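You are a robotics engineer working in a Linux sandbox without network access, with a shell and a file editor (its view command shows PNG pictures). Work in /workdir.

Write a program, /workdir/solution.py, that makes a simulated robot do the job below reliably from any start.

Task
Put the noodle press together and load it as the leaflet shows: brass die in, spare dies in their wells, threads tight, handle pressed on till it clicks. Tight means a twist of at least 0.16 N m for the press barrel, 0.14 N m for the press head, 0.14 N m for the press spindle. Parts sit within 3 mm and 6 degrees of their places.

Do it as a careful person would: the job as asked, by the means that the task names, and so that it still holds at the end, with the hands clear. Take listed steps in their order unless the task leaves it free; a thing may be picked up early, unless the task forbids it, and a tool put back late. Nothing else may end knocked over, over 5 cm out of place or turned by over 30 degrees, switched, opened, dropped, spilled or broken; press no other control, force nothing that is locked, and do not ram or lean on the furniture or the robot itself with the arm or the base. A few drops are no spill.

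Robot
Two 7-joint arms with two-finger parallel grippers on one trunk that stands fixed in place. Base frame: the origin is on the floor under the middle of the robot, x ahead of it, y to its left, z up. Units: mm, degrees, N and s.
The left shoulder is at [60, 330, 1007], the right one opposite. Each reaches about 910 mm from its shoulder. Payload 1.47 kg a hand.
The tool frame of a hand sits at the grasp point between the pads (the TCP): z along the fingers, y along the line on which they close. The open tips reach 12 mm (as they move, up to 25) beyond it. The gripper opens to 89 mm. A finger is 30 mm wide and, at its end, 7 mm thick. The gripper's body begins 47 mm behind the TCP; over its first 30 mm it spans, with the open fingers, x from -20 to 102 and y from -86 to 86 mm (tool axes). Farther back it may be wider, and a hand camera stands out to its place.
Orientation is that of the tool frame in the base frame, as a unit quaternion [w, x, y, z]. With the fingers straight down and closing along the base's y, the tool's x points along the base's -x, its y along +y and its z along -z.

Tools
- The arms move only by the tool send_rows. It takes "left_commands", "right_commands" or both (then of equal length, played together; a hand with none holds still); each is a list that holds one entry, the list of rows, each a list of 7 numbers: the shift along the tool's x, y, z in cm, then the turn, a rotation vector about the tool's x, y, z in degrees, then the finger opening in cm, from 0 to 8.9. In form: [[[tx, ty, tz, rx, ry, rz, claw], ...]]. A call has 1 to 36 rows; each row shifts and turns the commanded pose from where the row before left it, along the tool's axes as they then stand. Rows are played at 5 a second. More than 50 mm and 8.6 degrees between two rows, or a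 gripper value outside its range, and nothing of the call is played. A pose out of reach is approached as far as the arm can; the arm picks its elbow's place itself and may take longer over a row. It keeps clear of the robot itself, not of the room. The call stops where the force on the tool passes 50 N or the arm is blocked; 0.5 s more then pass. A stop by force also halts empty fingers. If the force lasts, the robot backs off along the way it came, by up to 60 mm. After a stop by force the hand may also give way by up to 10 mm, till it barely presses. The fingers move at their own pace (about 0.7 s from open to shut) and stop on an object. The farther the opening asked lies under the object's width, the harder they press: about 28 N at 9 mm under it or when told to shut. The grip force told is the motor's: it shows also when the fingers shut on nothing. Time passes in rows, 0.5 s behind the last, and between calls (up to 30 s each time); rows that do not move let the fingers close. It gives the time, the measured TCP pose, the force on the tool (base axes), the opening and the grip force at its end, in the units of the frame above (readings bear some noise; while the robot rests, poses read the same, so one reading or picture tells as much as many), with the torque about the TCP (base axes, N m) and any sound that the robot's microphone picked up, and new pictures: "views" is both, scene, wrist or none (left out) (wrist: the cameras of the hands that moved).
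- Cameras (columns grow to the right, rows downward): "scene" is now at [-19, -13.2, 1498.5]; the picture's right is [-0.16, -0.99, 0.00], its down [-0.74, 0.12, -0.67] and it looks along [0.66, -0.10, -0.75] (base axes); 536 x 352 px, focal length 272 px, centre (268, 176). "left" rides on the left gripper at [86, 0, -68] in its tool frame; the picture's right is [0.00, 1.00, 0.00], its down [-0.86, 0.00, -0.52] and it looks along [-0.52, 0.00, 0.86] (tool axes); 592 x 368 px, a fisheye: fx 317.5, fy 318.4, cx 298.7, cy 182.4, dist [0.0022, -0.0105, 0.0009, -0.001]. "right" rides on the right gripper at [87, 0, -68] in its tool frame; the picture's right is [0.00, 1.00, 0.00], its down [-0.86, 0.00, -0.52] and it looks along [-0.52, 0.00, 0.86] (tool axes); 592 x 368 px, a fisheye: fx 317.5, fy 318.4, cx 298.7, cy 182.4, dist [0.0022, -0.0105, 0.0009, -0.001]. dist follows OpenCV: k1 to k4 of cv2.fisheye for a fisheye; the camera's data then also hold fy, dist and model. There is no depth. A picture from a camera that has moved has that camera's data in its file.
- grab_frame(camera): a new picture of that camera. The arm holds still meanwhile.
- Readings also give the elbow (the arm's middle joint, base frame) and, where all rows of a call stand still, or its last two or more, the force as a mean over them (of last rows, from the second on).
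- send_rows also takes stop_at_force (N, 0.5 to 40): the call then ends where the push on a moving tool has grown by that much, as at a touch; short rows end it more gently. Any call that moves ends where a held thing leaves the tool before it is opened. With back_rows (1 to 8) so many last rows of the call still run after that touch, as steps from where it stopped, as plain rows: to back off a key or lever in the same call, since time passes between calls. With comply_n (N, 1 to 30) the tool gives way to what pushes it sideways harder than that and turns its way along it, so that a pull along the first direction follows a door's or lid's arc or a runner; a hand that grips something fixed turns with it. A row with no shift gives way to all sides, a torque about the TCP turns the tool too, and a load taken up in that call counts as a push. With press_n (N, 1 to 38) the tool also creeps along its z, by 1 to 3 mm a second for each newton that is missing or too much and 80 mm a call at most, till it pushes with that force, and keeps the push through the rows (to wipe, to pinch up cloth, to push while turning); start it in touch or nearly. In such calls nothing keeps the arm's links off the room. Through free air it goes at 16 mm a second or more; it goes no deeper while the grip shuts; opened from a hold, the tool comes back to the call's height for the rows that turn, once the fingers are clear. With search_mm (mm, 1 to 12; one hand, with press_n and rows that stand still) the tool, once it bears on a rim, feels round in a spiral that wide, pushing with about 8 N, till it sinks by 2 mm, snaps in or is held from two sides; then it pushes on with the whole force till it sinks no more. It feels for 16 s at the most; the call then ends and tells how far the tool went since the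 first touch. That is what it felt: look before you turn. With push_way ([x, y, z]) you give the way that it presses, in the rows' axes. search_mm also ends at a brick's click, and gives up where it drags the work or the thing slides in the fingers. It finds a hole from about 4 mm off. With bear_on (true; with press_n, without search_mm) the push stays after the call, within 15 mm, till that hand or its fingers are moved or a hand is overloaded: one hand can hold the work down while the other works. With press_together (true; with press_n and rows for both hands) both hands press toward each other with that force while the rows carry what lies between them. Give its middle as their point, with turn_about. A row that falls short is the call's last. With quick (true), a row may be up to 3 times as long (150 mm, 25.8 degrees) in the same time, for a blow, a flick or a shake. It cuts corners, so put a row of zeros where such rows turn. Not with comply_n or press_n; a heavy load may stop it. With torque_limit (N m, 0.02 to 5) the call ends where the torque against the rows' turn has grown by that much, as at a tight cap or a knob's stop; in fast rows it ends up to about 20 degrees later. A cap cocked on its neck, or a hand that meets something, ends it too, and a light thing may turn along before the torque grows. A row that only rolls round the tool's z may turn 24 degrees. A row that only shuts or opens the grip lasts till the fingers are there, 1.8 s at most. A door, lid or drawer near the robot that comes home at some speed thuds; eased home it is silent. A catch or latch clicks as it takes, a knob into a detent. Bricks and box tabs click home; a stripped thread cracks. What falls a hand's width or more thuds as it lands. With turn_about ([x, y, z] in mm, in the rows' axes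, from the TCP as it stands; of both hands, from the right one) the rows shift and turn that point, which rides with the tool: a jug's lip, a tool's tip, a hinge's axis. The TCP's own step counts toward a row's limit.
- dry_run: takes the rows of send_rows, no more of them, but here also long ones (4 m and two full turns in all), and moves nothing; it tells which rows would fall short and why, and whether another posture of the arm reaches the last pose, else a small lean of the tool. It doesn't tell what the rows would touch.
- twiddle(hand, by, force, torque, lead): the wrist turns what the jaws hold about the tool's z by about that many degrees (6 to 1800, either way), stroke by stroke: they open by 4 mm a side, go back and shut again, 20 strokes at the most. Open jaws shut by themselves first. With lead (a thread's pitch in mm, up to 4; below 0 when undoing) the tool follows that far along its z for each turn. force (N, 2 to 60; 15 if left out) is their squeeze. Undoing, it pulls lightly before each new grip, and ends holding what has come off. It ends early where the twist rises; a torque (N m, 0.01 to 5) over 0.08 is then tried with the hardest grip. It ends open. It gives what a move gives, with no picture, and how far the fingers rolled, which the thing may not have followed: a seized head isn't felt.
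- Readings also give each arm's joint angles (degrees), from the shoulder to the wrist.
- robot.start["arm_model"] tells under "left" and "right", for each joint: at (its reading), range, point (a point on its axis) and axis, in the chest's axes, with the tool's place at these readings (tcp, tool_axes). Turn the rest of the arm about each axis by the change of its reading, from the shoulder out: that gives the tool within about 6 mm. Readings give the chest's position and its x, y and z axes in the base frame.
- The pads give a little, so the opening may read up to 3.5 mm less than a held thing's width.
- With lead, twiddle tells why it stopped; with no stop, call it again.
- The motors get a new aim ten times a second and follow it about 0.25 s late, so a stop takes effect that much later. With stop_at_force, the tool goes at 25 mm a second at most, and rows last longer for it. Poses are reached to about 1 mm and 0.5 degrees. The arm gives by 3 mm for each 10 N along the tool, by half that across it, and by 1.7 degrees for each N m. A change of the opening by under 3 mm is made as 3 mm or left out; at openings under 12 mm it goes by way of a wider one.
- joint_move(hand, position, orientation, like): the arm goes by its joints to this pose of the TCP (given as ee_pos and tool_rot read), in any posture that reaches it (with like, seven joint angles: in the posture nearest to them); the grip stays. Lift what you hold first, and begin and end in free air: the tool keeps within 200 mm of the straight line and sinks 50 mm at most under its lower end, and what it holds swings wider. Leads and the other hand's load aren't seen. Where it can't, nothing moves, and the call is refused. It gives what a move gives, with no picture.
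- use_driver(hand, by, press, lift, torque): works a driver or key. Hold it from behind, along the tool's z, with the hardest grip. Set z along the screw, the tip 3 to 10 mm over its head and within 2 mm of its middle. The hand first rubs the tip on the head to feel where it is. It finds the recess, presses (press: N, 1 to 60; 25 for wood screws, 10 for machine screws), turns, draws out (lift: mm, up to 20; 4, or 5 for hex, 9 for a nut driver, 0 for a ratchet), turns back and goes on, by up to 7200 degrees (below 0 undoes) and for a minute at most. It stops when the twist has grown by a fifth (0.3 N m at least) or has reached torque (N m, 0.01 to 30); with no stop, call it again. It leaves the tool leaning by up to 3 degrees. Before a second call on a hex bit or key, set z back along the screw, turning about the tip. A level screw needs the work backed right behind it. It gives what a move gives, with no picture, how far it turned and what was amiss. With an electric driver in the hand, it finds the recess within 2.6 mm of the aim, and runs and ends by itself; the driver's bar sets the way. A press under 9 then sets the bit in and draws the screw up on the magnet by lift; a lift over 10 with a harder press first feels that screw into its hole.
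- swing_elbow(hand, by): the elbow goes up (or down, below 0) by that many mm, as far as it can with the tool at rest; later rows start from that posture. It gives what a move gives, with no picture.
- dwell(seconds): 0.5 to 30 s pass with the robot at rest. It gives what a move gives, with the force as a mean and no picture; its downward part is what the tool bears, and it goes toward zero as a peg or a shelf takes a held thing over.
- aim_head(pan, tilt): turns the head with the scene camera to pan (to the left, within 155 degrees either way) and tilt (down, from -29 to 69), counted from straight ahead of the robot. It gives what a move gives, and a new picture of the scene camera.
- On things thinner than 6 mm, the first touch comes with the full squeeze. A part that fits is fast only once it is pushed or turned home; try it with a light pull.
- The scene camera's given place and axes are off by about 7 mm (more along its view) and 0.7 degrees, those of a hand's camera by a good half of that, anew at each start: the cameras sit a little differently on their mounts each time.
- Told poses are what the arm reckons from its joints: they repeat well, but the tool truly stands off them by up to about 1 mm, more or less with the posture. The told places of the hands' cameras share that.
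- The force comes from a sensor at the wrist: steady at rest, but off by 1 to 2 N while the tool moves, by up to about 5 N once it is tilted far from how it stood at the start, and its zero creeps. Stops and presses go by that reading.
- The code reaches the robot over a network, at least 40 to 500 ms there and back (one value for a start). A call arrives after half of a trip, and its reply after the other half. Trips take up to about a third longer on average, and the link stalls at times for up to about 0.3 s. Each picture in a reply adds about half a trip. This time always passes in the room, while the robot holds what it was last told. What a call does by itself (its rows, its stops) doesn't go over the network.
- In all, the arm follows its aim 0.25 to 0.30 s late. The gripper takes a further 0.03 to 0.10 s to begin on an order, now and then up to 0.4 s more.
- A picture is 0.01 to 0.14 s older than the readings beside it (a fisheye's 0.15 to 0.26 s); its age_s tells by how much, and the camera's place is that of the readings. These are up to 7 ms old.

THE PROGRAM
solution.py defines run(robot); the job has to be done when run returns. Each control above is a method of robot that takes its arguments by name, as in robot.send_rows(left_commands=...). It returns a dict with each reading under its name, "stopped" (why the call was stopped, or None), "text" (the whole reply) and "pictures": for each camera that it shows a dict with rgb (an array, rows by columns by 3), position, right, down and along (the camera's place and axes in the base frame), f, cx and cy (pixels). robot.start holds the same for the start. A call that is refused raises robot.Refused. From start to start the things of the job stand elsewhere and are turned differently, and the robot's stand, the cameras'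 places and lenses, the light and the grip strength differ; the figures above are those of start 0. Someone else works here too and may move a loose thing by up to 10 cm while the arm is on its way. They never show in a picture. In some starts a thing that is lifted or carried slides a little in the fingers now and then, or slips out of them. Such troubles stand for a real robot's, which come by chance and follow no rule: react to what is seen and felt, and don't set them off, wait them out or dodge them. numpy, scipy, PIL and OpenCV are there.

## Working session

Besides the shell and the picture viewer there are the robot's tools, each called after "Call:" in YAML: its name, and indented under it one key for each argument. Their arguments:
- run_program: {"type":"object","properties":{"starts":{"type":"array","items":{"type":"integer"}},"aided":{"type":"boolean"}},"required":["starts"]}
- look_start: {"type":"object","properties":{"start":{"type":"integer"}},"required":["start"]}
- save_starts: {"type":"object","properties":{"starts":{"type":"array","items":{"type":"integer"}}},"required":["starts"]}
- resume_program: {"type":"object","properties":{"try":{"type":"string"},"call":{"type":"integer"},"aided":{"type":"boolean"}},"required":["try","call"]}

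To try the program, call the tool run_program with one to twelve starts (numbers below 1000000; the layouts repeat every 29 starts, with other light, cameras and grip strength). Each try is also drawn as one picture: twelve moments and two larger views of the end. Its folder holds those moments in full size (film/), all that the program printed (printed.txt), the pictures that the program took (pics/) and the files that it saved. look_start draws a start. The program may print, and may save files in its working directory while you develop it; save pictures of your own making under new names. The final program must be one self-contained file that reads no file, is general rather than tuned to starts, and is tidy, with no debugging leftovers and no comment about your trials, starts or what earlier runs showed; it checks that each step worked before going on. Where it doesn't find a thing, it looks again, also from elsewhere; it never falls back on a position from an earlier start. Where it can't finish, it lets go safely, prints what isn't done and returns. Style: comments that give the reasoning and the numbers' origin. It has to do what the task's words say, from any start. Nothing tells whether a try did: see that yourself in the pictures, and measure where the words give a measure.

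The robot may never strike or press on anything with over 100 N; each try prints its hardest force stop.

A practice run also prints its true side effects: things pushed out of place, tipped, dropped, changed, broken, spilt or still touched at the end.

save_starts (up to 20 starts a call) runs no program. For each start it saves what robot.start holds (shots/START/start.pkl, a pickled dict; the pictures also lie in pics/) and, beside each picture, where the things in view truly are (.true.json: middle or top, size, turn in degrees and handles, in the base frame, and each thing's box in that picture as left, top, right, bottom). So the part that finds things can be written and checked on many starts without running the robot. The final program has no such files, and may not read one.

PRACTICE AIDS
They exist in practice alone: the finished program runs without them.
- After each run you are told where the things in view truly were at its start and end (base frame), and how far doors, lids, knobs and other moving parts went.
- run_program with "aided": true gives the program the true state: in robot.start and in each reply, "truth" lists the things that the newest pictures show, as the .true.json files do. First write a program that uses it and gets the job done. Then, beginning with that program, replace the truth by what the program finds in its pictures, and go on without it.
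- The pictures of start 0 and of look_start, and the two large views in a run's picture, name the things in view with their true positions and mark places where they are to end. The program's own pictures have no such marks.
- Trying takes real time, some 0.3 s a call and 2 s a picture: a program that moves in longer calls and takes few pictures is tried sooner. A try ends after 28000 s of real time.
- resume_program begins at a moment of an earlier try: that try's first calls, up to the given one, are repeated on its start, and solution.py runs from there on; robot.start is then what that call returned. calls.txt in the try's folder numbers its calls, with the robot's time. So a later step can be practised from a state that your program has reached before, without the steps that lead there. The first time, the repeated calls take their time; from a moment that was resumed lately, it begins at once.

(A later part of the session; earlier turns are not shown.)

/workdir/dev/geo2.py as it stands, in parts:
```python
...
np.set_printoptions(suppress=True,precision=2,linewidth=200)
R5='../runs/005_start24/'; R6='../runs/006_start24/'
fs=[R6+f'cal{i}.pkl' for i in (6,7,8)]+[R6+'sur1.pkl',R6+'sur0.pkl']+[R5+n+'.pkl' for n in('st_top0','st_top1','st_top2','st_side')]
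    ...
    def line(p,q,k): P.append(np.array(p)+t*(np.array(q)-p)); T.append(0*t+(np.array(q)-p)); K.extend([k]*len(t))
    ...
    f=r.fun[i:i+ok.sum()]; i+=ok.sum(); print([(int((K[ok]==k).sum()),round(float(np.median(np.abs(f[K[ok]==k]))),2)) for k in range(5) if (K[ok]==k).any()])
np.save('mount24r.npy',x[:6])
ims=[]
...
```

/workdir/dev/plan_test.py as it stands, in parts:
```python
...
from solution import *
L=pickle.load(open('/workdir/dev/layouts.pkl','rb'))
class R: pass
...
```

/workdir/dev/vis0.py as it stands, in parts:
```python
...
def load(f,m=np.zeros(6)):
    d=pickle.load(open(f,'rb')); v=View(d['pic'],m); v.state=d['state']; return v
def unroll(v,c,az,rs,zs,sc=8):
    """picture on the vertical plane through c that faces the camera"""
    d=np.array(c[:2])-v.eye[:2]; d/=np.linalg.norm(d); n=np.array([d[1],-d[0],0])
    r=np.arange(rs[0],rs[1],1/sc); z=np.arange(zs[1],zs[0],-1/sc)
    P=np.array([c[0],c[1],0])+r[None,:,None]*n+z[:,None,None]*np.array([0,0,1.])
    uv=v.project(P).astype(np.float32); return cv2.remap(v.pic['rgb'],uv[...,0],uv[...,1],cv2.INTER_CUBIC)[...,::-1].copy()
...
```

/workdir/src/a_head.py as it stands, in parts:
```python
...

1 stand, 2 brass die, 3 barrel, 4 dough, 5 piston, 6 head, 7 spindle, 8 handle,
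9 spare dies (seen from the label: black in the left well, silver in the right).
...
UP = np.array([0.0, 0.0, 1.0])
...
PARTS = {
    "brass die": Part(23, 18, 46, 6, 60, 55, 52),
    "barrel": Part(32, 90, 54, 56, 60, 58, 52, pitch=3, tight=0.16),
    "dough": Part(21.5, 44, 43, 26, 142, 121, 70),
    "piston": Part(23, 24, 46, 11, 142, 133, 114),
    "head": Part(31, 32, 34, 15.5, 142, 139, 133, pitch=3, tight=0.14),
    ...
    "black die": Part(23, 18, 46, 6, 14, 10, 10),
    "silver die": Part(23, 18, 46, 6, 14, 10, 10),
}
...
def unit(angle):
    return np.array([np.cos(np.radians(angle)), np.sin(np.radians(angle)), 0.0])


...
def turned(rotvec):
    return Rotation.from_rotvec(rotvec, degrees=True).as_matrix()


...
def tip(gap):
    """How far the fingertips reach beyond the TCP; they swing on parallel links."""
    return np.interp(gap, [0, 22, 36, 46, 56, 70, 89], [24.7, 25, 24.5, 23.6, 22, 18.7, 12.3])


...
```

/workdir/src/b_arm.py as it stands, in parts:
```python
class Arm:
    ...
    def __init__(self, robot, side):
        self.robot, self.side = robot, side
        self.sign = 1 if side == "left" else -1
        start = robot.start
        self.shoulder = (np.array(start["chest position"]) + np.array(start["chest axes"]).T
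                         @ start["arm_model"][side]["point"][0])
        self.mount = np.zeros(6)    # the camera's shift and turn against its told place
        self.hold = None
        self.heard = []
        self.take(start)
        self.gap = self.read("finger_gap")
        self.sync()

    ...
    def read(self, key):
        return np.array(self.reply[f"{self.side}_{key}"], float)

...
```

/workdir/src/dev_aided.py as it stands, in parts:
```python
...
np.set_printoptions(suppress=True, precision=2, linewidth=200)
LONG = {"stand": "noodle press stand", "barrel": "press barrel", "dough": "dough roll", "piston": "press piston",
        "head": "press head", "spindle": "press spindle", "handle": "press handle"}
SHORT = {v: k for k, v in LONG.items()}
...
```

View /tmp/m.png

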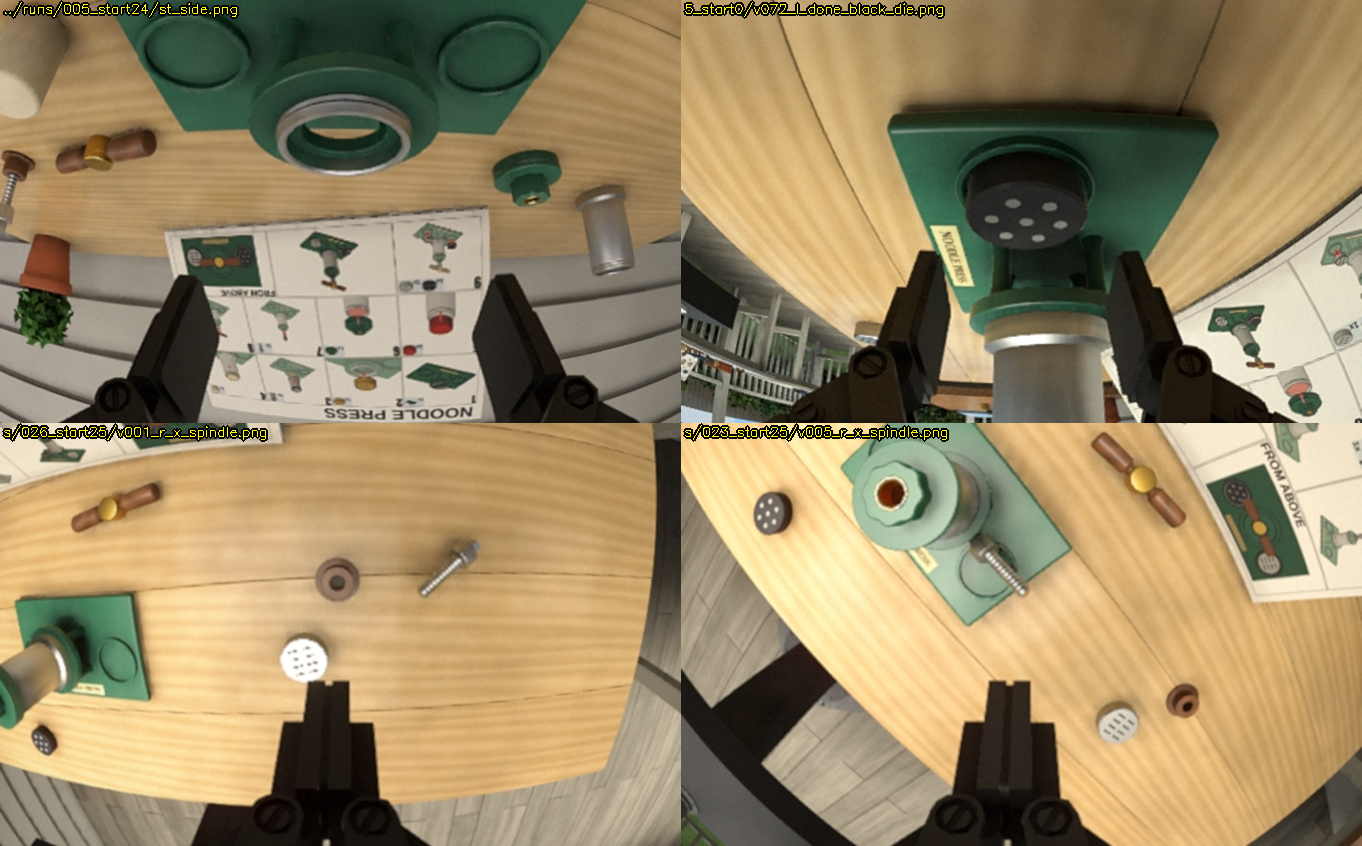

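```bash
cd /workdir; cat > dev/geo3.py <<'E'
from vis0 import *
import sys
R5='../runs/005_start24/'; R6='../runs/006_start24/'
m=np.load('mount24r.npy'); L=pickle.load(open('layouts.pkl','rb'))[24]
ims=[]
def side(f,name,zs,rs=(-40,40),mm=m):
    v=load(f,mm); c=L[name]['centre']; sc=5
    im=unroll(v,c,0,rs,(735+zs[0],735+zs[1]),sc)
    for z in range(0,zs[1],10): cv2.line(im,(0,int((zs[1]-z)*sc)),(25,int((zs[1]-z)*sc)),(0,0,255),1); cv2.putText(im,str(z),(26,int((zs[1]-z)*sc)+4),0,.35,(0,0,255))
    for r in range(-30,31,10): cv2.line(im,(int((r-rs[0])*sc),0),(int((r-rs[0])*sc),15),(0,0,255),1)
    d=np.array(c)-v.eye; cv2.putText(im,f"{f[-12:]} el{np.degrees(np.arctan2(-d[2],np.hypot(*d[:2]))):.0f}",(40,30),0,.45,(255,0,0))
    ims.append(im)
Z=(-20,100)
side(R5+'ba_side.pkl','press barrel',Z,mm=np.zeros(6)); side(R5+'he_side.pkl','press head',Z,mm=np.zeros(6)); side(R5+'sp_side.pkl','press spindle',Z); side(R6+'sp1.pkl','press spindle',Z)
side(R6+'pi1.pkl','press piston',Z); side(R6+'do1.pkl','dough roll',Z); side(R6+'si1.pkl','silver die',Z); side(R6+'ha1.pkl','press handle',Z)
cv2.imwrite('/tmp/m.png',np.vstack([np.hstack(ims[:4]),np.hstack(ims[4:])]))
E
cd dev; python3 geo3.py
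```

```text
(no output)
```

View /tmp/m.png

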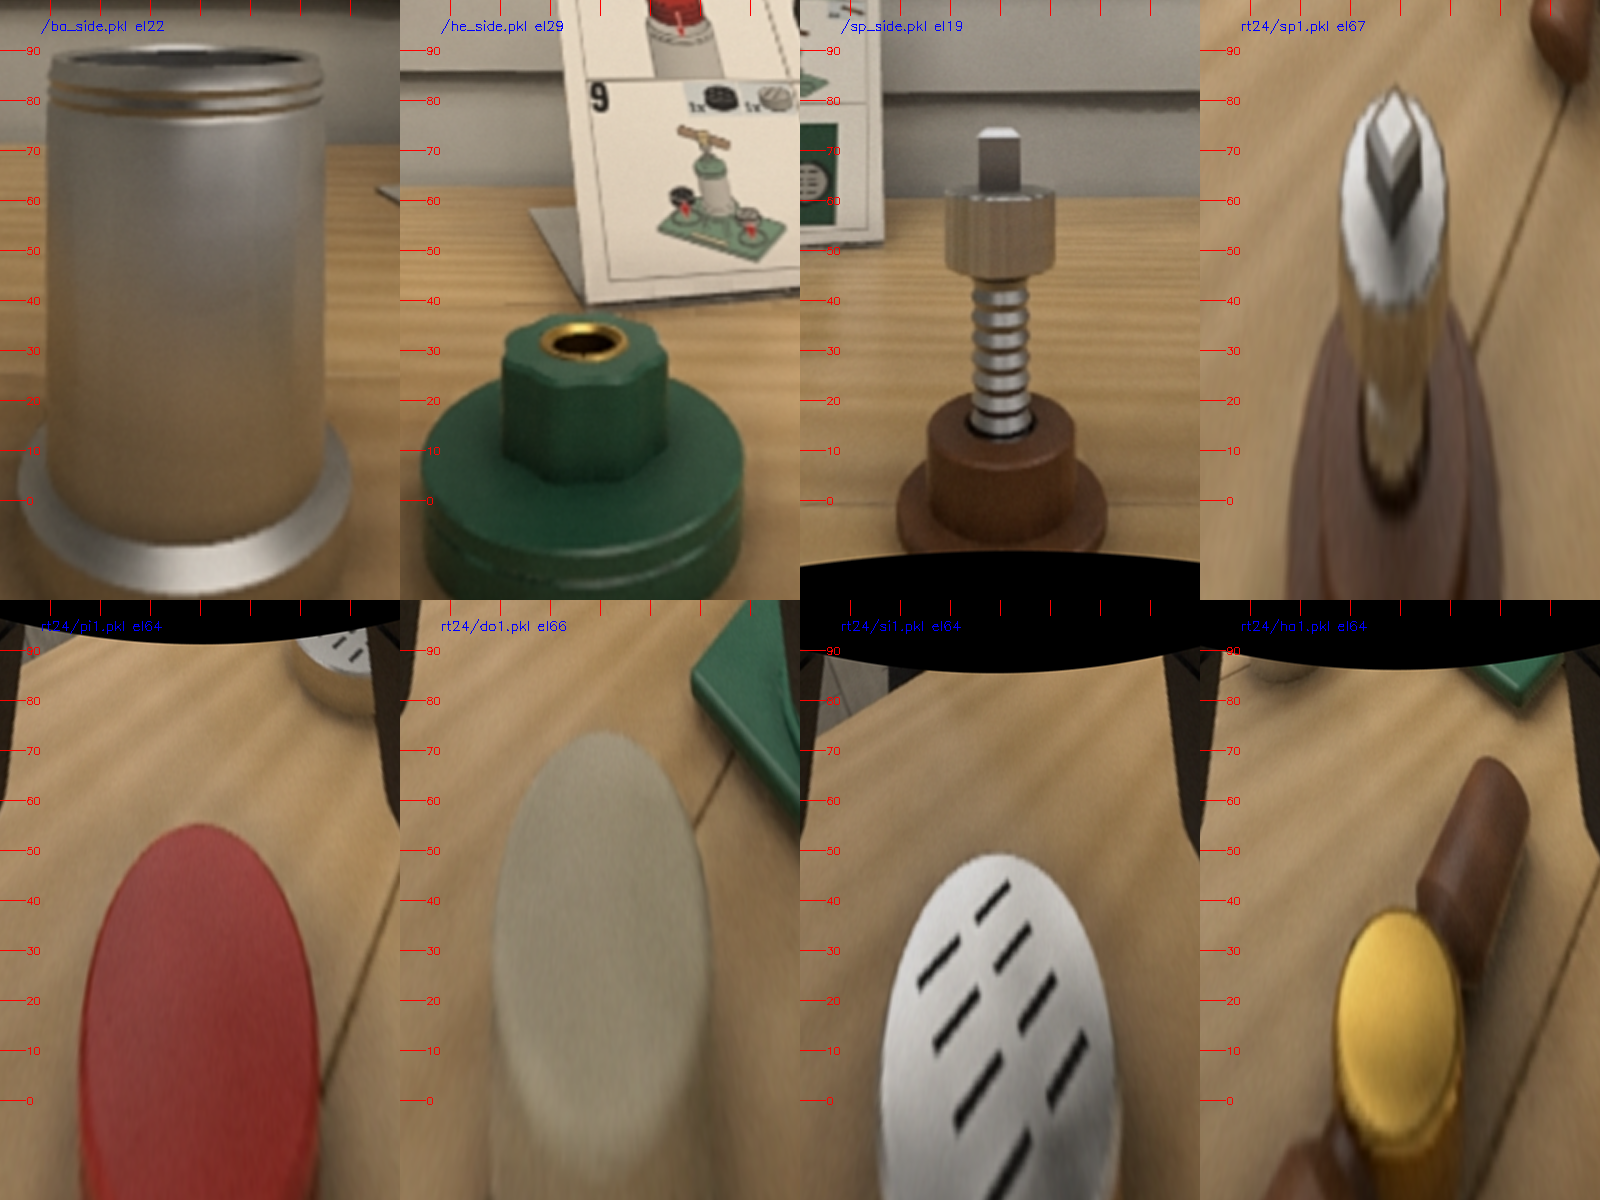

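```bash
cd /workdir; cp -r src src_old1; cat > dev/core.py <<'E'
from dataclasses import dataclass
from typing import NamedTuple
import cv2, pickle, glob, time
import numpy as np
from scipy.optimize import least_squares
from scipy.spatial.transform import Rotation
np.set_printoptions(suppress=True, precision=2, linewidth=200)
src=open('/workdir/src_old1/a_head.py').read(); exec(src)


class Spot(NamedTuple):
    foot: np.ndarray
    way: float = 0.0
    tilt: float = 0.0

    @property
    def axes(self):
        c, s = np.cos(np.radians(self.tilt)), np.sin(np.radians(self.tilt))
        return np.column_stack([c * unit(self.way) - s * UP, unit(self.way + 90), s * unit(self.way) + c * UP])


def tube(outer, low, high, inner=0, x=0, y=0):
    return [x, y, low, x, y, high, outer, inner]


DIE = [tube(23, 0, 18)]
SHAPES = {name: np.array(tubes, float) for name, tubes in {
    "stand": [tube(42, 44, 52, 20), tube(28, 52, 60, 24), tube(27, 10, 16, 24.5, -12, 70.7), tube(27, 10, 16, 24.5, -12, -70.7)],
    "holder": [tube(20, 0, 5), tube(14.5, 5, 20, 6)],
    "brass die": DIE, "black die": DIE, "silver die": DIE,
    "barrel": [tube(32, 0, 9, 28), tube(27, 9, 90, 24)],
    "dough": [tube(21.3, 0, 44)],
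    "piston": [tube(23, 0, 24)],
    "head": [tube(31, 0, 14), tube(17, 14, 32), tube(9, 32, 33, 6)],
    "spindle": [tube(5.3, 0, 48), tube(11, 48, 64), tube(4.5, 64, 76)],
    "handle": [tube(13, 0, 20), [18, 0, 10, 56, 0, 10, 9.5, 0], [-18, 0, 10, -56, 0, 10, 9.5, 0]],
}.items()}
LABEL = (-57.9, -44.5, 38.5)
PLATE = (61.5, 101.7, 10.0)


def solids(name, spot):
    tubes = SHAPES[name].copy()
    tubes[:, :6] = (spot.foot + tubes[:, :6].reshape(-1, 3) @ spot.axes.T).reshape(-1, 6)
    return tubes


def hidden(points, eye, tubes):
    length = np.linalg.norm(tubes[:, 3:6] - tubes[:, :3], axis=1)
    axis = (tubes[:, 3:6] - tubes[:, :3]) / length[:, None]
    start, ray = points[:, None] - tubes[:, :3], (eye - points)[:, None]
    h, dh = (start * axis).sum(2), (ray * axis).sum(2) + 1e-9
    start, ray = start - h[..., None] * axis, ray - dh[..., None] * axis
    first, last = np.sort(np.clip([(0.3 - h) / dh, (length - 0.3 - h) / dh], 0, 1), axis=0)
    a, b, c = (ray * ray).sum(2) + 1e-9, (start * ray).sum(2), (start * start).sum(2)
    near, enter, leave = (np.sqrt(np.abs(c + 2 * b * t + a * t * t)) for t in (np.clip(-b / a, first, last), first, last))
    return ((last > first) & (near < tubes[:, 6] - 0.3) & (np.maximum(enter, leave) > tubes[:, 7] + 0.3)).any(1)


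def outline(name, eye, spacing=3.0):
    """In the thing's own axes."""
    points, tangents = [], []

    def line(a, b):
        a, b = np.array(a, float), np.array(b, float)
        count = max(1, int(np.linalg.norm(b - a) / spacing))
        points.append(a + (b - a) * (np.arange(count)[:, None] + 0.5) / count)
        tangents.append(np.tile((b - a) / np.linalg.norm(b - a), (count, 1)))

    for *ends, outer, inner in SHAPES[name]:
        a, b = np.reshape(ends, (2, 3))
        axis = (b - a) / np.linalg.norm(b - a)
        front = eye - a - (eye - a) @ axis * axis
        distance = np.linalg.norm(front) + 1e-9
        front = front / distance
        side = np.cross(axis, front)
        for end in (a, b):
            for radius in (outer, inner)[:1 + (inner > 0)]:
                angle = np.linspace(0, 2 * np.pi, int(2 * np.pi * radius / spacing), endpoint=False)[:, None]
                points.append(end + radius * (np.cos(angle) * front + np.sin(angle) * side))
                tangents.append(np.cos(angle) * side - np.sin(angle) * front)
        if distance > outer:
            c = outer / distance
            for s in (-1, 1):
                flank = outer * (c * front + s * np.sqrt(1 - c * c) * side)
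                line(a + flank, b + flank)
    if name == "stand":
        x, y, top = PLATE
        corners = np.array([(x, y), (-x, y), (-x, -y), (x, -y), (x, y)])
        for a, b in zip(corners, corners[1:]):
            z = 0 if (eye[:2] - a) @ (a + b) > 0 else top
            line((*a, z), (*b, z))
        near, far, y = LABEL
        corners = [(far, y), (near, y), (near, -y), (far, -y), (far, y)]
        for a, b in zip(corners, corners[1:]):
            line((*a, top), (*b, top))
    points, tangents = np.vstack(points), np.vstack(tangents)
    seen = ~hidden(points, eye, SHAPES[name])
    return points[seen], tangents[seen]


OPPONENT = np.array([[1 / 3, 1 / 3, 1 / 3], [1.2, -1.2, 0], [0.4, 0.4, -0.8]], np.float32)


class View:
    def __init__(self, picture, tcp, axes, gap, mount):
        self.picture, self.tcp, self.axes, self.gap = picture, tcp, axes, gap
        self.rgb = picture["rgb"].astype(np.float32)
        self.colour = self.rgb @ OPPONENT.T
        self.fields = {}
        half, end = gap / 2, tip(gap)
        side = [(half + 0.5, half + 8, end - 14, 19), (half + 0.5, half + 15, end - 34, 19),
                (half + 3, half + 36, end - 58, 22), (0, 70, end - 85, 26)]
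        self.fingers = np.array([[*(tcp + axes @ (0, s * a, z)), *(tcp + axes @ (0, s * b, z)), r, -1]
                                 for a, b, z, r in side for s in (-1, 1)])
        self.mounted(mount)

    def mounted(self, mount):
        told = np.column_stack([self.picture[k] for k in ("right", "down", "along")])
        self.eye, self.frame = self.picture["position"] + told @ mount[:3], told @ turned(mount[3:])

    def project(self, points):
        p = self.picture
        x, y, z = ((points - self.eye) @ self.frame).T
        r = np.hypot(x, y) + 1e-9
        angle = np.arctan2(r, z)
        bent = angle * np.polyval([*p["dist"][::-1], 1], np.minimum(angle, 1.3) ** 2) / r
        return p["cx"] + p["f"] * bent * x + 1j * (p["cy"] + p["fy"] * bent * y)

    def inside(self, pixels, margin=4):
        rows, columns = self.rgb.shape[:2]
        return (np.abs(pixels.real - columns / 2) < columns / 2 - margin) & (np.abs(pixels.imag - rows / 2) < rows / 2 - margin)

    @staticmethod
    def sample(image, pixels):
        return cv2.remap(image, np.float32(pixels.real), np.float32(pixels.imag), cv2.INTER_LINEAR)

    def field(self, blur):
        if blur not in self.fields:
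            smooth = cv2.GaussianBlur(self.colour, (0, 0), blur)
            dy, dx = np.gradient(smooth, axis=(0, 1))
            square = ((dx + 1j * dy) ** 2).sum(2)
            faint = (0.04 * (smooth[..., 0] + 30) / blur) ** 2
            square /= (dx * dx + dy * dy).sum(2) + faint
            self.fields[blur] = np.dstack([square.real, square.imag]).astype(np.float32)
        return self.fields[blur]

    def edges(self, name, spot, others=(), spacing=3.0):
        axes = spot.axes
        points, tangents = outline(name, (self.eye - spot.foot) @ axes, spacing)
        world = spot.foot + points @ axes.T
        pixels = self.project(world)
        along = self.project(world + 0.1 * tangents @ axes.T) - pixels
        seen = self.inside(pixels) & ~hidden(world, self.eye, np.vstack([self.fingers, *others]))
        return points[seen], pixels[seen], 1j * along[seen] / np.abs(along[seen]), len(points)

    def match(self, name, spot, shifts, blur, others=(), spacing=4.0):
        points, pixels, normals, total = self.edges(name, spot, others, spacing)
        if not len(points):
            return np.zeros(len(shifts)), 0.0
        world = spot.foot + points @ spot.axes.T
        slope = np.array([self.project(world + step) - pixels for step in np.eye(3)])
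        found = self.sample(self.field(blur), pixels + shifts @ slope)
        return (found[..., 0] @ (normals ** 2).real + found[..., 1] @ (normals ** 2).imag) / total, len(points) / total

    def snap(self, name, spot, reach, others=()):
        """Each edge point of the model with the strongest edge of the picture across it."""
        points, pixels, normals, _ = self.edges(name, spot, others, 2.0)
        if not len(points):
            return points, pixels, normals
        steps = np.arange(-reach - 1, reach + 1.01, 0.5)
        smooth = cv2.GaussianBlur(self.colour, (0, 0), 0.7)
        across = pixels[:, None] + steps * normals[:, None]
        profile = sum(self.sample(smooth, across + 1j * normals[:, None] * side) for side in (-1.2, 0, 1.2)) / 3
        strength = np.linalg.norm(np.gradient(profile, axis=1), axis=2) / (profile[..., 0].mean(1, keepdims=True) + 30)
        peak = np.zeros(strength.shape, bool)
        peak[:, 1:-1] = (strength[:, 1:-1] >= strength[:, :-2]) & (strength[:, 1:-1] > strength[:, 2:])
        weight = peak * np.minimum(strength, 0.08) * np.exp(-0.5 * (steps / (0.7 * reach)) ** 2)
        best = np.clip(weight.argmax(1), 1, len(steps) - 2)
        a, b, c = (strength[np.arange(len(best)), best + k] for k in (-1, 0, 1))
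        offset = steps[best] + 0.25 * (a - c) / np.minimum(a - 2 * b + c, -1e-9)
        good = (weight.max(1) > 0) & (b > 0.012)
        return points[good], (pixels + offset * normals)[good], normals[good]


def fit(scene, start, spread, reaches=(6, 4, 2.5, 2)):
    """scene(x) -> [(view, name, spot, others)]"""
    x = start = np.array(start, float)
    for reach in reaches:
        found = [view.snap(name, spot, reach, others) for view, name, spot, others in scene(x)]

        def misses(x):
            return np.concatenate([((view.project(spot.foot + points @ spot.axes.T) - pixels) * normals.conj()).real
                                   for (view, _, spot, _), (points, pixels, normals) in zip(scene(x), found)] + [(x - start) / spread])
        result = least_squares(misses, x, loss="cauchy", f_scale=reach / 4, x_scale=np.array(spread, float), max_nfev=15)
        x = result.x
    return x, result.fun


def load(f, mount=np.zeros(6)):
    d = pickle.load(open(f, 'rb')); pic = dict(d['pic']); pic['rgb'] = cv2.imread(f[:-3] + 'png')[..., ::-1]
    v = View(pic, *d['tcp'], d['gap'], mount); v.d = d; v.f = f
    return v

def draw(v, items, sc=2, crop=None):
    im = cv2.resize(np.ascontiguousarray(v.picture['rgb'][..., ::-1]), None, fx=sc, fy=sc, interpolation=cv2.INTER_CUBIC)
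    allp=[]
    for name, spot, others in items:
        for u in v.edges(name, spot, others)[1]:
            cv2.circle(im, (int(round((u.real + .5) * sc - .5)), int(round((u.imag + .5) * sc - .5))), 1, (255, 255, 0), -1); allp.append(u)
    if crop:
        c=np.mean(allp)*sc if allp else 300+200j; im=cv2.copyMakeBorder(im,crop,crop,crop,crop,0); im=im[int(c.imag)+crop//2:int(c.imag)+crop//2+crop,int(c.real)+crop//2:int(c.real)+crop//2+crop].copy()
    cv2.putText(im, v.f[-36:-4], (3, 13), 0, .45, (0, 0, 0), 3); cv2.putText(im, v.f[-36:-4], (3, 13), 0, .45, (0, 255, 255), 1)
    return im

def sheet(ims, cols, out='/tmp/m.png'):
    ims=list(ims)
    while len(ims) % cols: ims.append(0 * ims[0])
    cv2.imwrite(out, np.vstack([np.hstack(ims[i:i + cols]) for i in range(0, len(ims), cols)]))

def true_spot(t, name):
    h = 60 if name == 'stand' else PARTS[name].height
    return Spot(np.array(t['centre']) - h / 2 * UP, t['yaw'] + (90 if name == 'stand' else 0))
E
cat > dev/t1.py <<'E'
from core import *
M={}
for run in ('016_start0','016_start25','025_start0','025_start18','025_start21','025_start25'):
    for side in 'rl':
        vs=[load(f) for f in sorted(glob.glob(f'../runs/{run}/v*_{side}_calibrate.pkl'))]
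        t=true_spot(vs[-1].d['known']['stand'],'stand')
        vs=[v for v in vs if np.abs(true_spot(v.d['known']['stand'],'stand').foot-t.foot).max()<2]
        def scene(x):
            for v in vs: v.mounted(x[4:])
            return [(v,'stand',Spot(x[:3],x[3]),()) for v in vs]
        t0=time.time()
        x,r=fit(scene,np.r_[t.foot+(2,-2,0),t.way+1,np.zeros(6)],[30,30,5,10,1.5,1.5,1.5,.15,.15,.15],(10,7,4,2.5,2))
        print(run,side,len(vs),'err',x[:3]-t.foot,round(x[3]-t.way,1),'mount',x[4:],'res',np.median(np.abs(r)).round(2),len(r),round(time.time()-t0,1))
        M[run,side]=x
        if run=='025_start18' and side=='r': sheet([draw(v,[i[1:]],2.5,620) for v,i in list(zip(vs,scene(x)))[:4]],2)
pickle.dump(M,open('mounts.pkl','wb'))
E
cd dev; python3 t1.py
```

```text
016_start0 r 5 err [-0.37  0.57  1.77] 0.1 mount [-2.78  1.21 -7.25 -0.25  0.24  0.06] res 0.61 5627 0.5
016_start0 l 5 err [ 0.29 -1.3   0.95] 1.0 mount [-0.95  0.44 -4.64 -0.64  0.16 -0.92] res 0.59 5756 0.5
016_start25 r 5 err [-1.06  0.9   1.32] 1.7 mount [-0.56 -2.27  6.22 -0.92  1.24 -1.82] res 0.72 5462 0.5
016_start25 l 5 err [-0.49 -0.55  0.97] 1.0 mount [ 0.17  1.27  5.37  0.11  0.59 -1.12] res 0.55 5590 0.5
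025_start0 r 5 err [-0.22  0.43  2.03] -1.5 mount [-2.06  1.01 -7.45 -0.27 -0.    1.58] res 0.58 5539 0.5
025_start0 l 5 err [ 0.36 -1.33  1.95] 1.0 mount [-0.63  0.29 -5.69 -0.67  0.12 -0.98] res 0.59 5736 0.4
025_start18 r 5 err [-0.18  0.53  2.  ] -2.1 mount [-3.1   0.22  2.   -0.77  0.43  2.28] res 0.55 5574 0.4
025_start18 l 5 err [ 0.06 -0.9   1.17] 0.5 mount [ 0.78  1.5  -1.54  0.33  0.56 -0.44] res 0.54 5638 0.5
025_start21 r 5 err [1.06 0.46 0.14] 0.6 mount [ 1.62 -1.56  7.2  -0.65  0.72 -0.73] res 0.61 5508 0.5
025_start21 l 5 err [-0.83 -0.89  0.65] -1.6 mount [-0.51  2.52 -1.09 -0.09  0.07  1.23] res 0.53 5588 0.5
025_start25 r 2 err [-4.11 -2.05 -4.03] -0.7 mount [-8.11 12.56 -0.08  2.47  3.63 -0.  ] res 0.79 1565 0.2
025_start25 l 5 err [-1.04 -0.67  1.6 ] -0.3 mount [ 0.24  0.23  4.71 -0.15  0.44 -0.  ] res 0.59 4466 0.5
```

View /tmp/m.png

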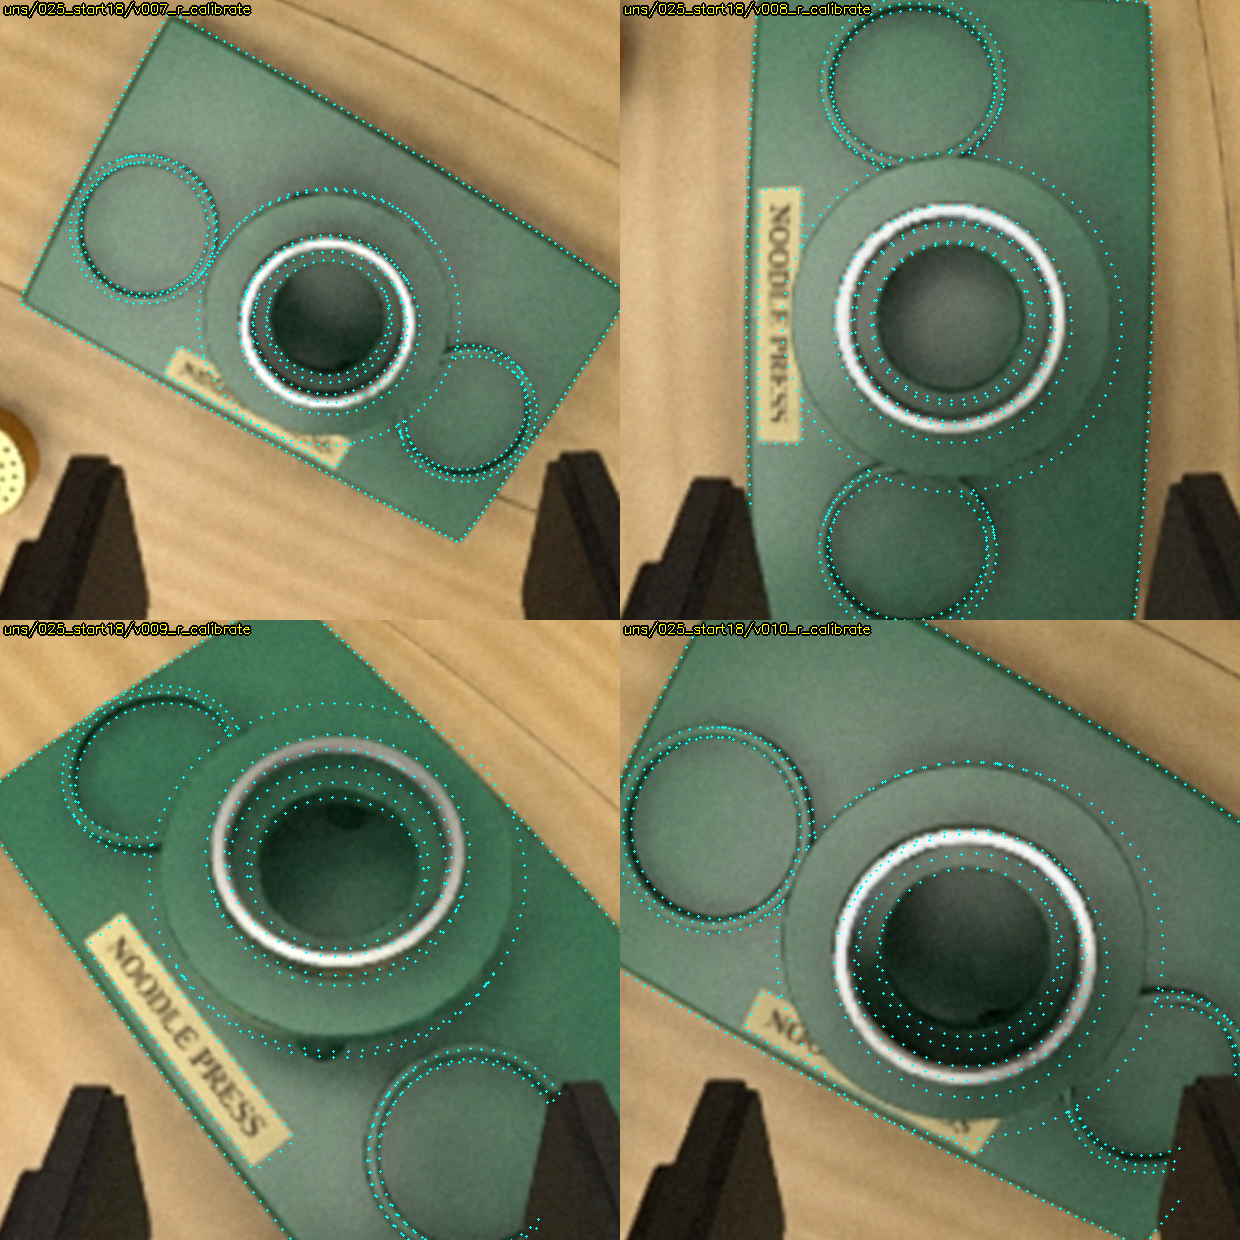

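```bash
cd /workdir/dev; cat > t2.py <<'E'
from core import *
M=pickle.load(open('mounts.pkl','rb'))
ims=[]
for f,k in (('025_start18/v009_r_calibrate',('025_start18','r')),('025_start25/v014_l_calibrate',('025_start25','l'))):
    v=load('../runs/'+f+'.pkl',M[k][4:]*[1,1,1,1,1,0]); print(v.gap)
    g=(255*(v.picture['rgb'][...,::-1]/255.)**.55).astype(np.uint8); sc=4
    im=cv2.resize(g,None,fx=sc,fy=sc,interpolation=cv2.INTER_CUBIC)
    h,t=v.gap/2,tip(v.gap)
    for s in (-1,1):
        for a,b in (((15,h,t),(-15,h,t)),((-15,h,t),(-15,h,t-40)),((15,h,t),(15,h+7,t)),((15,h,t),(15,h,t-40))):
            P=np.linspace(a,b,12)*(1,s,1)
            for u in v.project(v.tcp+P@v.axes.T): cv2.circle(im,(int((u.real+.5)*sc),int((u.imag+.5)*sc)),2,(255,255,0),-1)
    ims.append(im[195*sc:,110*sc:490*sc])
sheet(ims,1)
E
python3 t2.py
```

```text
60.2
60.0
```

View /tmp/m.png

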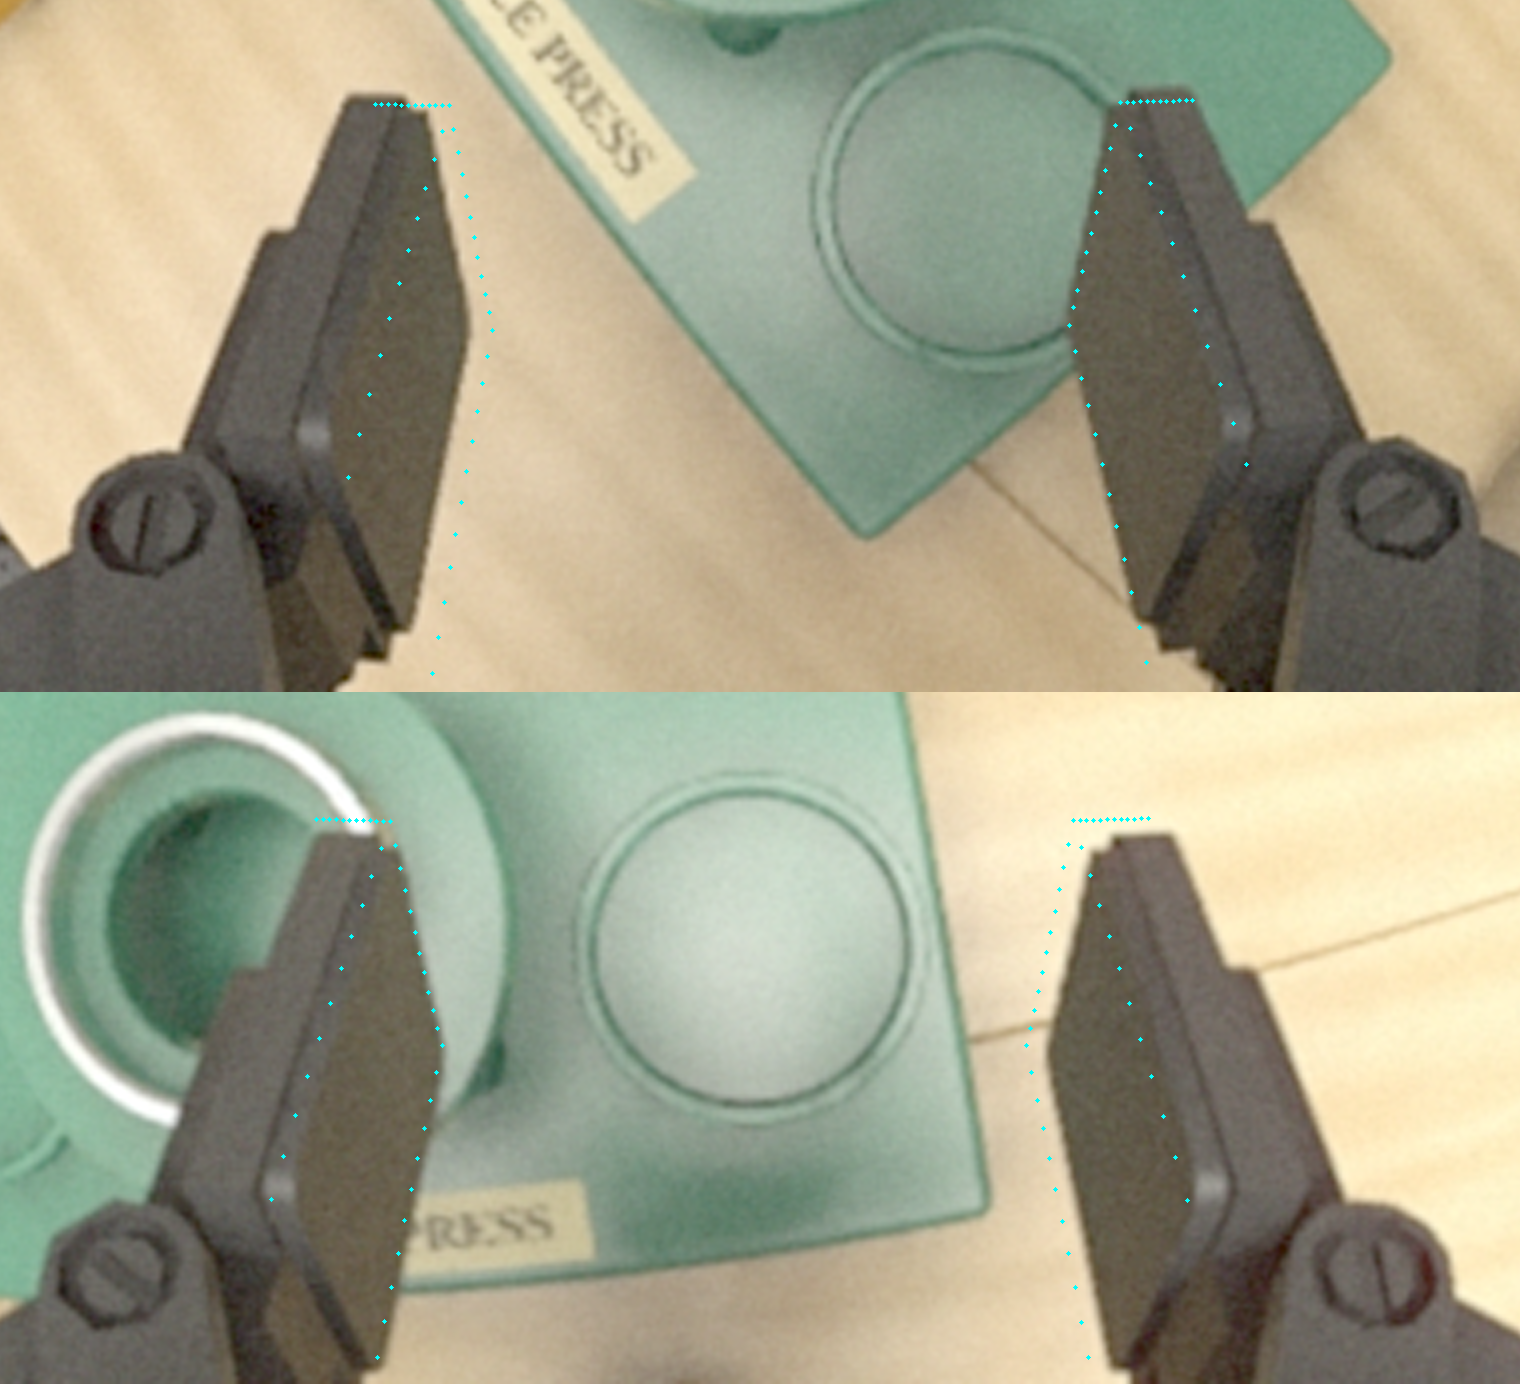

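```bash
cd /workdir/dev; cat > geo4.py <<'E'
from core import *
import core
from scipy.sparse import lil_matrix
G=dict(a=61.5,b=101.7,h=10,z0=0,lx0=-57.9,lx1=-44.5,ly=38.5,lz=10,wx=-12,wy=70.7,wri=24.5,wro=27,wz=16,fr=40,fz=52,nro=28,nri=24,nz=60,sr=20,sz=46,
       px=-14.5,py=0,pz=-.5,ty=7,tz=0,sy=9.5,sz2=-17)
keys=list(G); g0=np.array([G[k] for k in keys],float)
prior=np.array([{'px':.7,'py':.5,'h':.5,'lz':.3,'z0':1}.get(k,3) for k in keys])
def model(g,eye):
    g=dict(zip(keys,g)); P=[];T=[];K=[]
    def line(p,q,k,n=30):
        t=np.linspace(.06,.94,n)[:,None]; P.append(np.array(p)+t*(np.array(q)-p)); T.append(0*t+(np.array(q)-p)); K.extend([k]*n)
    a,b=g['a'],g['b']; cs=[(a,b),(-a,b),(-a,-b),(a,-b)]
    for (p,q,nrm) in zip(cs,cs[1:]+cs[:1],[(0,1),(-1,0),(0,-1),(1,0)]):
        near=(eye[:2]-np.sign(p)*(61.5,101.7))@nrm>0; z=g['z0'] if near else g['h']; line((*p,z),(*q,z),'pb' if near else 'pt',50)
    cs=[(g['lx1'],g['ly']),(g['lx0'],g['ly']),(g['lx0'],-g['ly']),(g['lx1'],-g['ly'])]
    for p,q in zip(cs,cs[1:]+cs[:1]): line((*p,g['lz']),(*q,g['lz']),'lab',25 if p[0]==q[0] else 6)
    an=np.linspace(0,2*np.pi,50,endpoint=False)
    def ring(cx,cy,r,z,k): P.append(np.c_[cx+r*np.cos(an),cy+r*np.sin(an),z+0*an]); T.append(np.c_[-np.sin(an),np.cos(an),0*an]); K.extend([k]*len(an))
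    for s in (1,-1): ring(g['wx'],s*g['wy'],g['wri'],g['wz'],'wi'); ring(g['wx'],s*g['wy'],g['wro'],g['wz'],'wo')
    ring(0,0,g['fr'],g['fz'],'fl'); ring(0,0,g['nro'],g['nz'],'no'); ring(0,0,g['nri'],g['nz'],'ni'); ring(0,0,g['sr'],g['sz'],'se')
    T=np.vstack(T); return np.vstack(P),T/np.linalg.norm(T,axis=1)[:,None],np.array(K)
def fing(g,gap):
    g=dict(zip(keys,g)); P=[];T=[];K=[]; h,t=gap/2,tip(gap)
    for s in (-1,1):
        for k,p,q,n in (('far',(g['px'],g['py'],-33),(g['px'],g['py'],-3),14),('end',(-12,g['py'],g['pz']),(12,g['py'],g['pz']),14),('tip',(15,3,g['tz']),(15,6,g['tz']),6),
                      ('o1',(15,g['ty'],-2),(15,g['ty'],-15),8),('o2',(15,g['sy'],-20),(15,g['sy'],-35),8)):
            p,q=((np.array(v)+(0,h,t))*(1,s,1) for v in (p,q)); P.append(np.linspace(p,q,n)); T.append(np.tile((q-p)/np.linalg.norm(q-p),(n,1))); K+=[k]*n
    return np.vstack(P),np.vstack(T),np.array(K)
def snap(v,W,T,ok,reach):
    px=v.project(W); n=v.project(W+.1*T)-px; n=1j*n/np.abs(n); ok=ok&v.inside(px)
    steps=np.arange(-reach-1,reach+1.01,.5); smooth=cv2.GaussianBlur(v.colour,(0,0),.7); across=px[:,None]+steps*n[:,None]
    prof=sum(v.sample(smooth,across+1j*n[:,None]*s) for s in (-1.2,0,1.2))/3
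    st=np.linalg.norm(np.gradient(prof,axis=1),axis=2)/(prof[...,0].mean(1,keepdims=True)+30)
    pk=np.zeros(st.shape,bool); pk[:,1:-1]=(st[:,1:-1]>=st[:,:-2])&(st[:,1:-1]>st[:,2:])
    w=pk*np.minimum(st,.08)*np.exp(-.5*(steps/(.7*reach))**2); b=np.clip(w.argmax(1),1,len(steps)-2)
    A,B,C=(st[np.arange(len(b)),b+k] for k in (-1,0,1)); off=steps[b]+.25*(A-C)/np.minimum(A-2*B+C,-1e-9)
    return ok&(w.max(1)>0)&(B>.012),px+off*n,n
runs=['016_start0','016_start25','025_start0','025_start18','025_start21']
V=[]; x=[g0]
for i,run in enumerate(runs):
    for j,side in enumerate('rl'):
        for f in sorted(glob.glob(f'../runs/{run}/v*_{side}_calibrate.pkl')+glob.glob(f'../runs/{run}/v*_{side}_survey.pkl')): V.append((load(f),2*i+j))
        t=true_spot(V[-1][0].d['known']['stand'],'stand'); x.append(np.r_[t.foot[:2],t.way,np.zeros(6)])
x=np.concatenate(x); x0=x.copy(); N=len(keys)
def cam(x,c): return x[N+9*c:N+9*c+9]
def world(x,c,P): p=cam(x,c); return np.array([p[0],p[1],735])+P@Spot(0,p[2]).axes.T
for it,reach in enumerate([14,10,7,4,3,2,2]):
    obs=[]
    for v,c in V:
        p=cam(x,c); v.mounted(p[3:]); eye=(v.eye-(p[0],p[1],735))@Spot(0,p[2]).axes
        P,T,K=model(x[:N],eye); W=world(x,c,P); g=dict(zip(keys,x))
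        ok=~hidden(P,eye,np.array([tube(g['fr'],g['fz']-6,g['fz'],g['sr']),tube(g['nro'],g['fz'],g['nz'],g['nri'])],float))&~hidden(W,v.eye,v.fingers)
        if reach>5: ok&=np.isin(K,['pb','pt','lab'])
        o=[eye,K,*snap(v,W,T@Spot(0,p[2]).axes.T,ok,reach)]
        P,T,K=fing(x[:N],v.gap); o+=[K,*snap(v,v.tcp+P@v.axes.T,T@v.axes.T,np.full(len(P),v.gap<65),reach)]
        obs.append(o)
    def res(x):
        out=[]
        for (v,c),(eye,K,ok,q,n,K2,ok2,q2,n2) in zip(V,obs):
            v.mounted(cam(x,c)[3:]); out.append(((v.project(world(x,c,model(x[:N],eye)[0]))-q)*n.conj()).real[ok])
            out.append(((v.project(v.tcp+fing(x[:N],v.gap)[0]@v.axes.T)-q2)*n2.conj()).real[ok2])
        return np.concatenate(out)
    W0=np.r_[1/prior*(30 if reach>5 else 3),np.tile([0,0,0,1.5,1.5,.8,10,10,10],len(runs)*2)]
    owner=np.concatenate([np.full(o[2].sum()+o[6].sum(),c) for (v,c),o in zip(V,obs)])
    for k in range(3):
        r=res(x); J=np.zeros((len(r),len(x)))
        for i in range(N): d=x.copy(); d[i]+=.01; J[:,i]=(res(d)-r)/.01
        for i in range(9):
            d=x.copy(); d[N+i::9]+=.01; J[np.arange(len(r)),N+9*owner+i]=(res(d)-r)/.01
        w=1/(1+(r/(reach/4))**2); x=x-np.linalg.solve((J.T*w)@J+np.diag(W0**2+1e-6),(J.T*w)@r+W0**2*(x-x0))
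    print(reach,np.median(np.abs(res(x))).round(3))
print({k:round(float(v),2) for k,v in zip(keys,x)})
r=res(x); KK=np.concatenate([np.r_[o[1][o[2]],o[5][o[6]]] for o in obs]); print({str(k):(int((KK==k).sum()),float(np.median(np.abs(r[KK==k])).round(2))) for k in np.unique(KK)})
M={}
for c in range(len(runs)*2): print(runs[c//2],'rl'[c%2],cam(x,c)[:3]-cam(x0,c)[:3],cam(x,c)[3:]); M[runs[c//2],'rl'[c%2]]=cam(x,c)[3:]
pickle.dump(M,open('mounts.pkl','wb'))
E
time python3 geo4.py
```

```text
14 0.524
10 0.444
7 0.345
4 0.401
3 0.359
2 0.326
2 0.319
{'a': 61.51, 'b': 101.36, 'h': 10.54, 'z0': 2.4, 'lx0': -57.91, 'lx1': -44.03, 'ly': 38.25, 'lz': 11.27, 'wx': -11.9, 'wy': 69.88, 'wri': 25.37, 'wro': 25.46, 'wz': 14.07, 'fr': 39.25, 'fz': 51.09, 'nro': 26.91, 'nri': 24.01, 'nz': 59.2, 'sr': 18.44, 'sz': 49.39, 'px': -14.51, 'py': -0.23, 'pz': -0.97, 'ty': 6.92, 'tz': -0.72, 'sy': 9.27, 'sz2': -17.0}
{'end': (1244, 0.92), 'far': (1258, 0.9), 'fl': (3408, 0.52), 'lab': (4310, 0.33), 'ni': (4000, 0.38), 'no': (3998, 0.27), 'o1': (661, 0.87), 'o2': (642, 0.8), 'pb': (2476, 0.23), 'pt': (12744, 0.19), 'se': (3341, 0.35), 'tip': (492, 0.89), 'wi': (6915, 0.41), 'wo': (6874, 0.41)}
016_start0 r [-0.28  0.56  0.55] [-2.32 -0.44 -5.29 -0.56  0.17 -0.37]
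016_start0 l [ 0.33 -1.37  0.26] [-2.17  1.95 -3.05 -0.3   0.37 -0.23]
016_start25 r [-1.    1.4  -0.02] [ 4.75 -0.69  8.32 -0.53 -0.02 -0.37]
016_start25 l [-0.22 -0.28 -0.13] [-0.59  0.38  6.8  -0.01  0.61 -0.03]
025_start0 r [-0.19  0.46  0.53] [-2.23 -0.38 -5.32 -0.52  0.17 -0.36]
025_start0 l [ 0.36 -1.37  0.31] [-2.12  1.63 -3.05 -0.37  0.38 -0.28]
025_start18 r [-0.08  0.73 -0.15] [-0.89  3.51  4.64 -0.02  0.13  0.3 ]
025_start18 l [ 0.22 -0.59 -0.33] [ 0.89  0.09 -0.05  0.04  0.43  0.35]
025_start21 r [ 0.95  0.68 -0.18] [ 5.07 -0.04  7.7  -0.33 -0.09 -0.11]
025_start21 l [-0.64 -0.76 -0.32] [ 0.35  1.09 -0.3  -0.34 -0.05  0.02]
real	0m52.781s
user	0m54.205s
sys	0m1.017s
```

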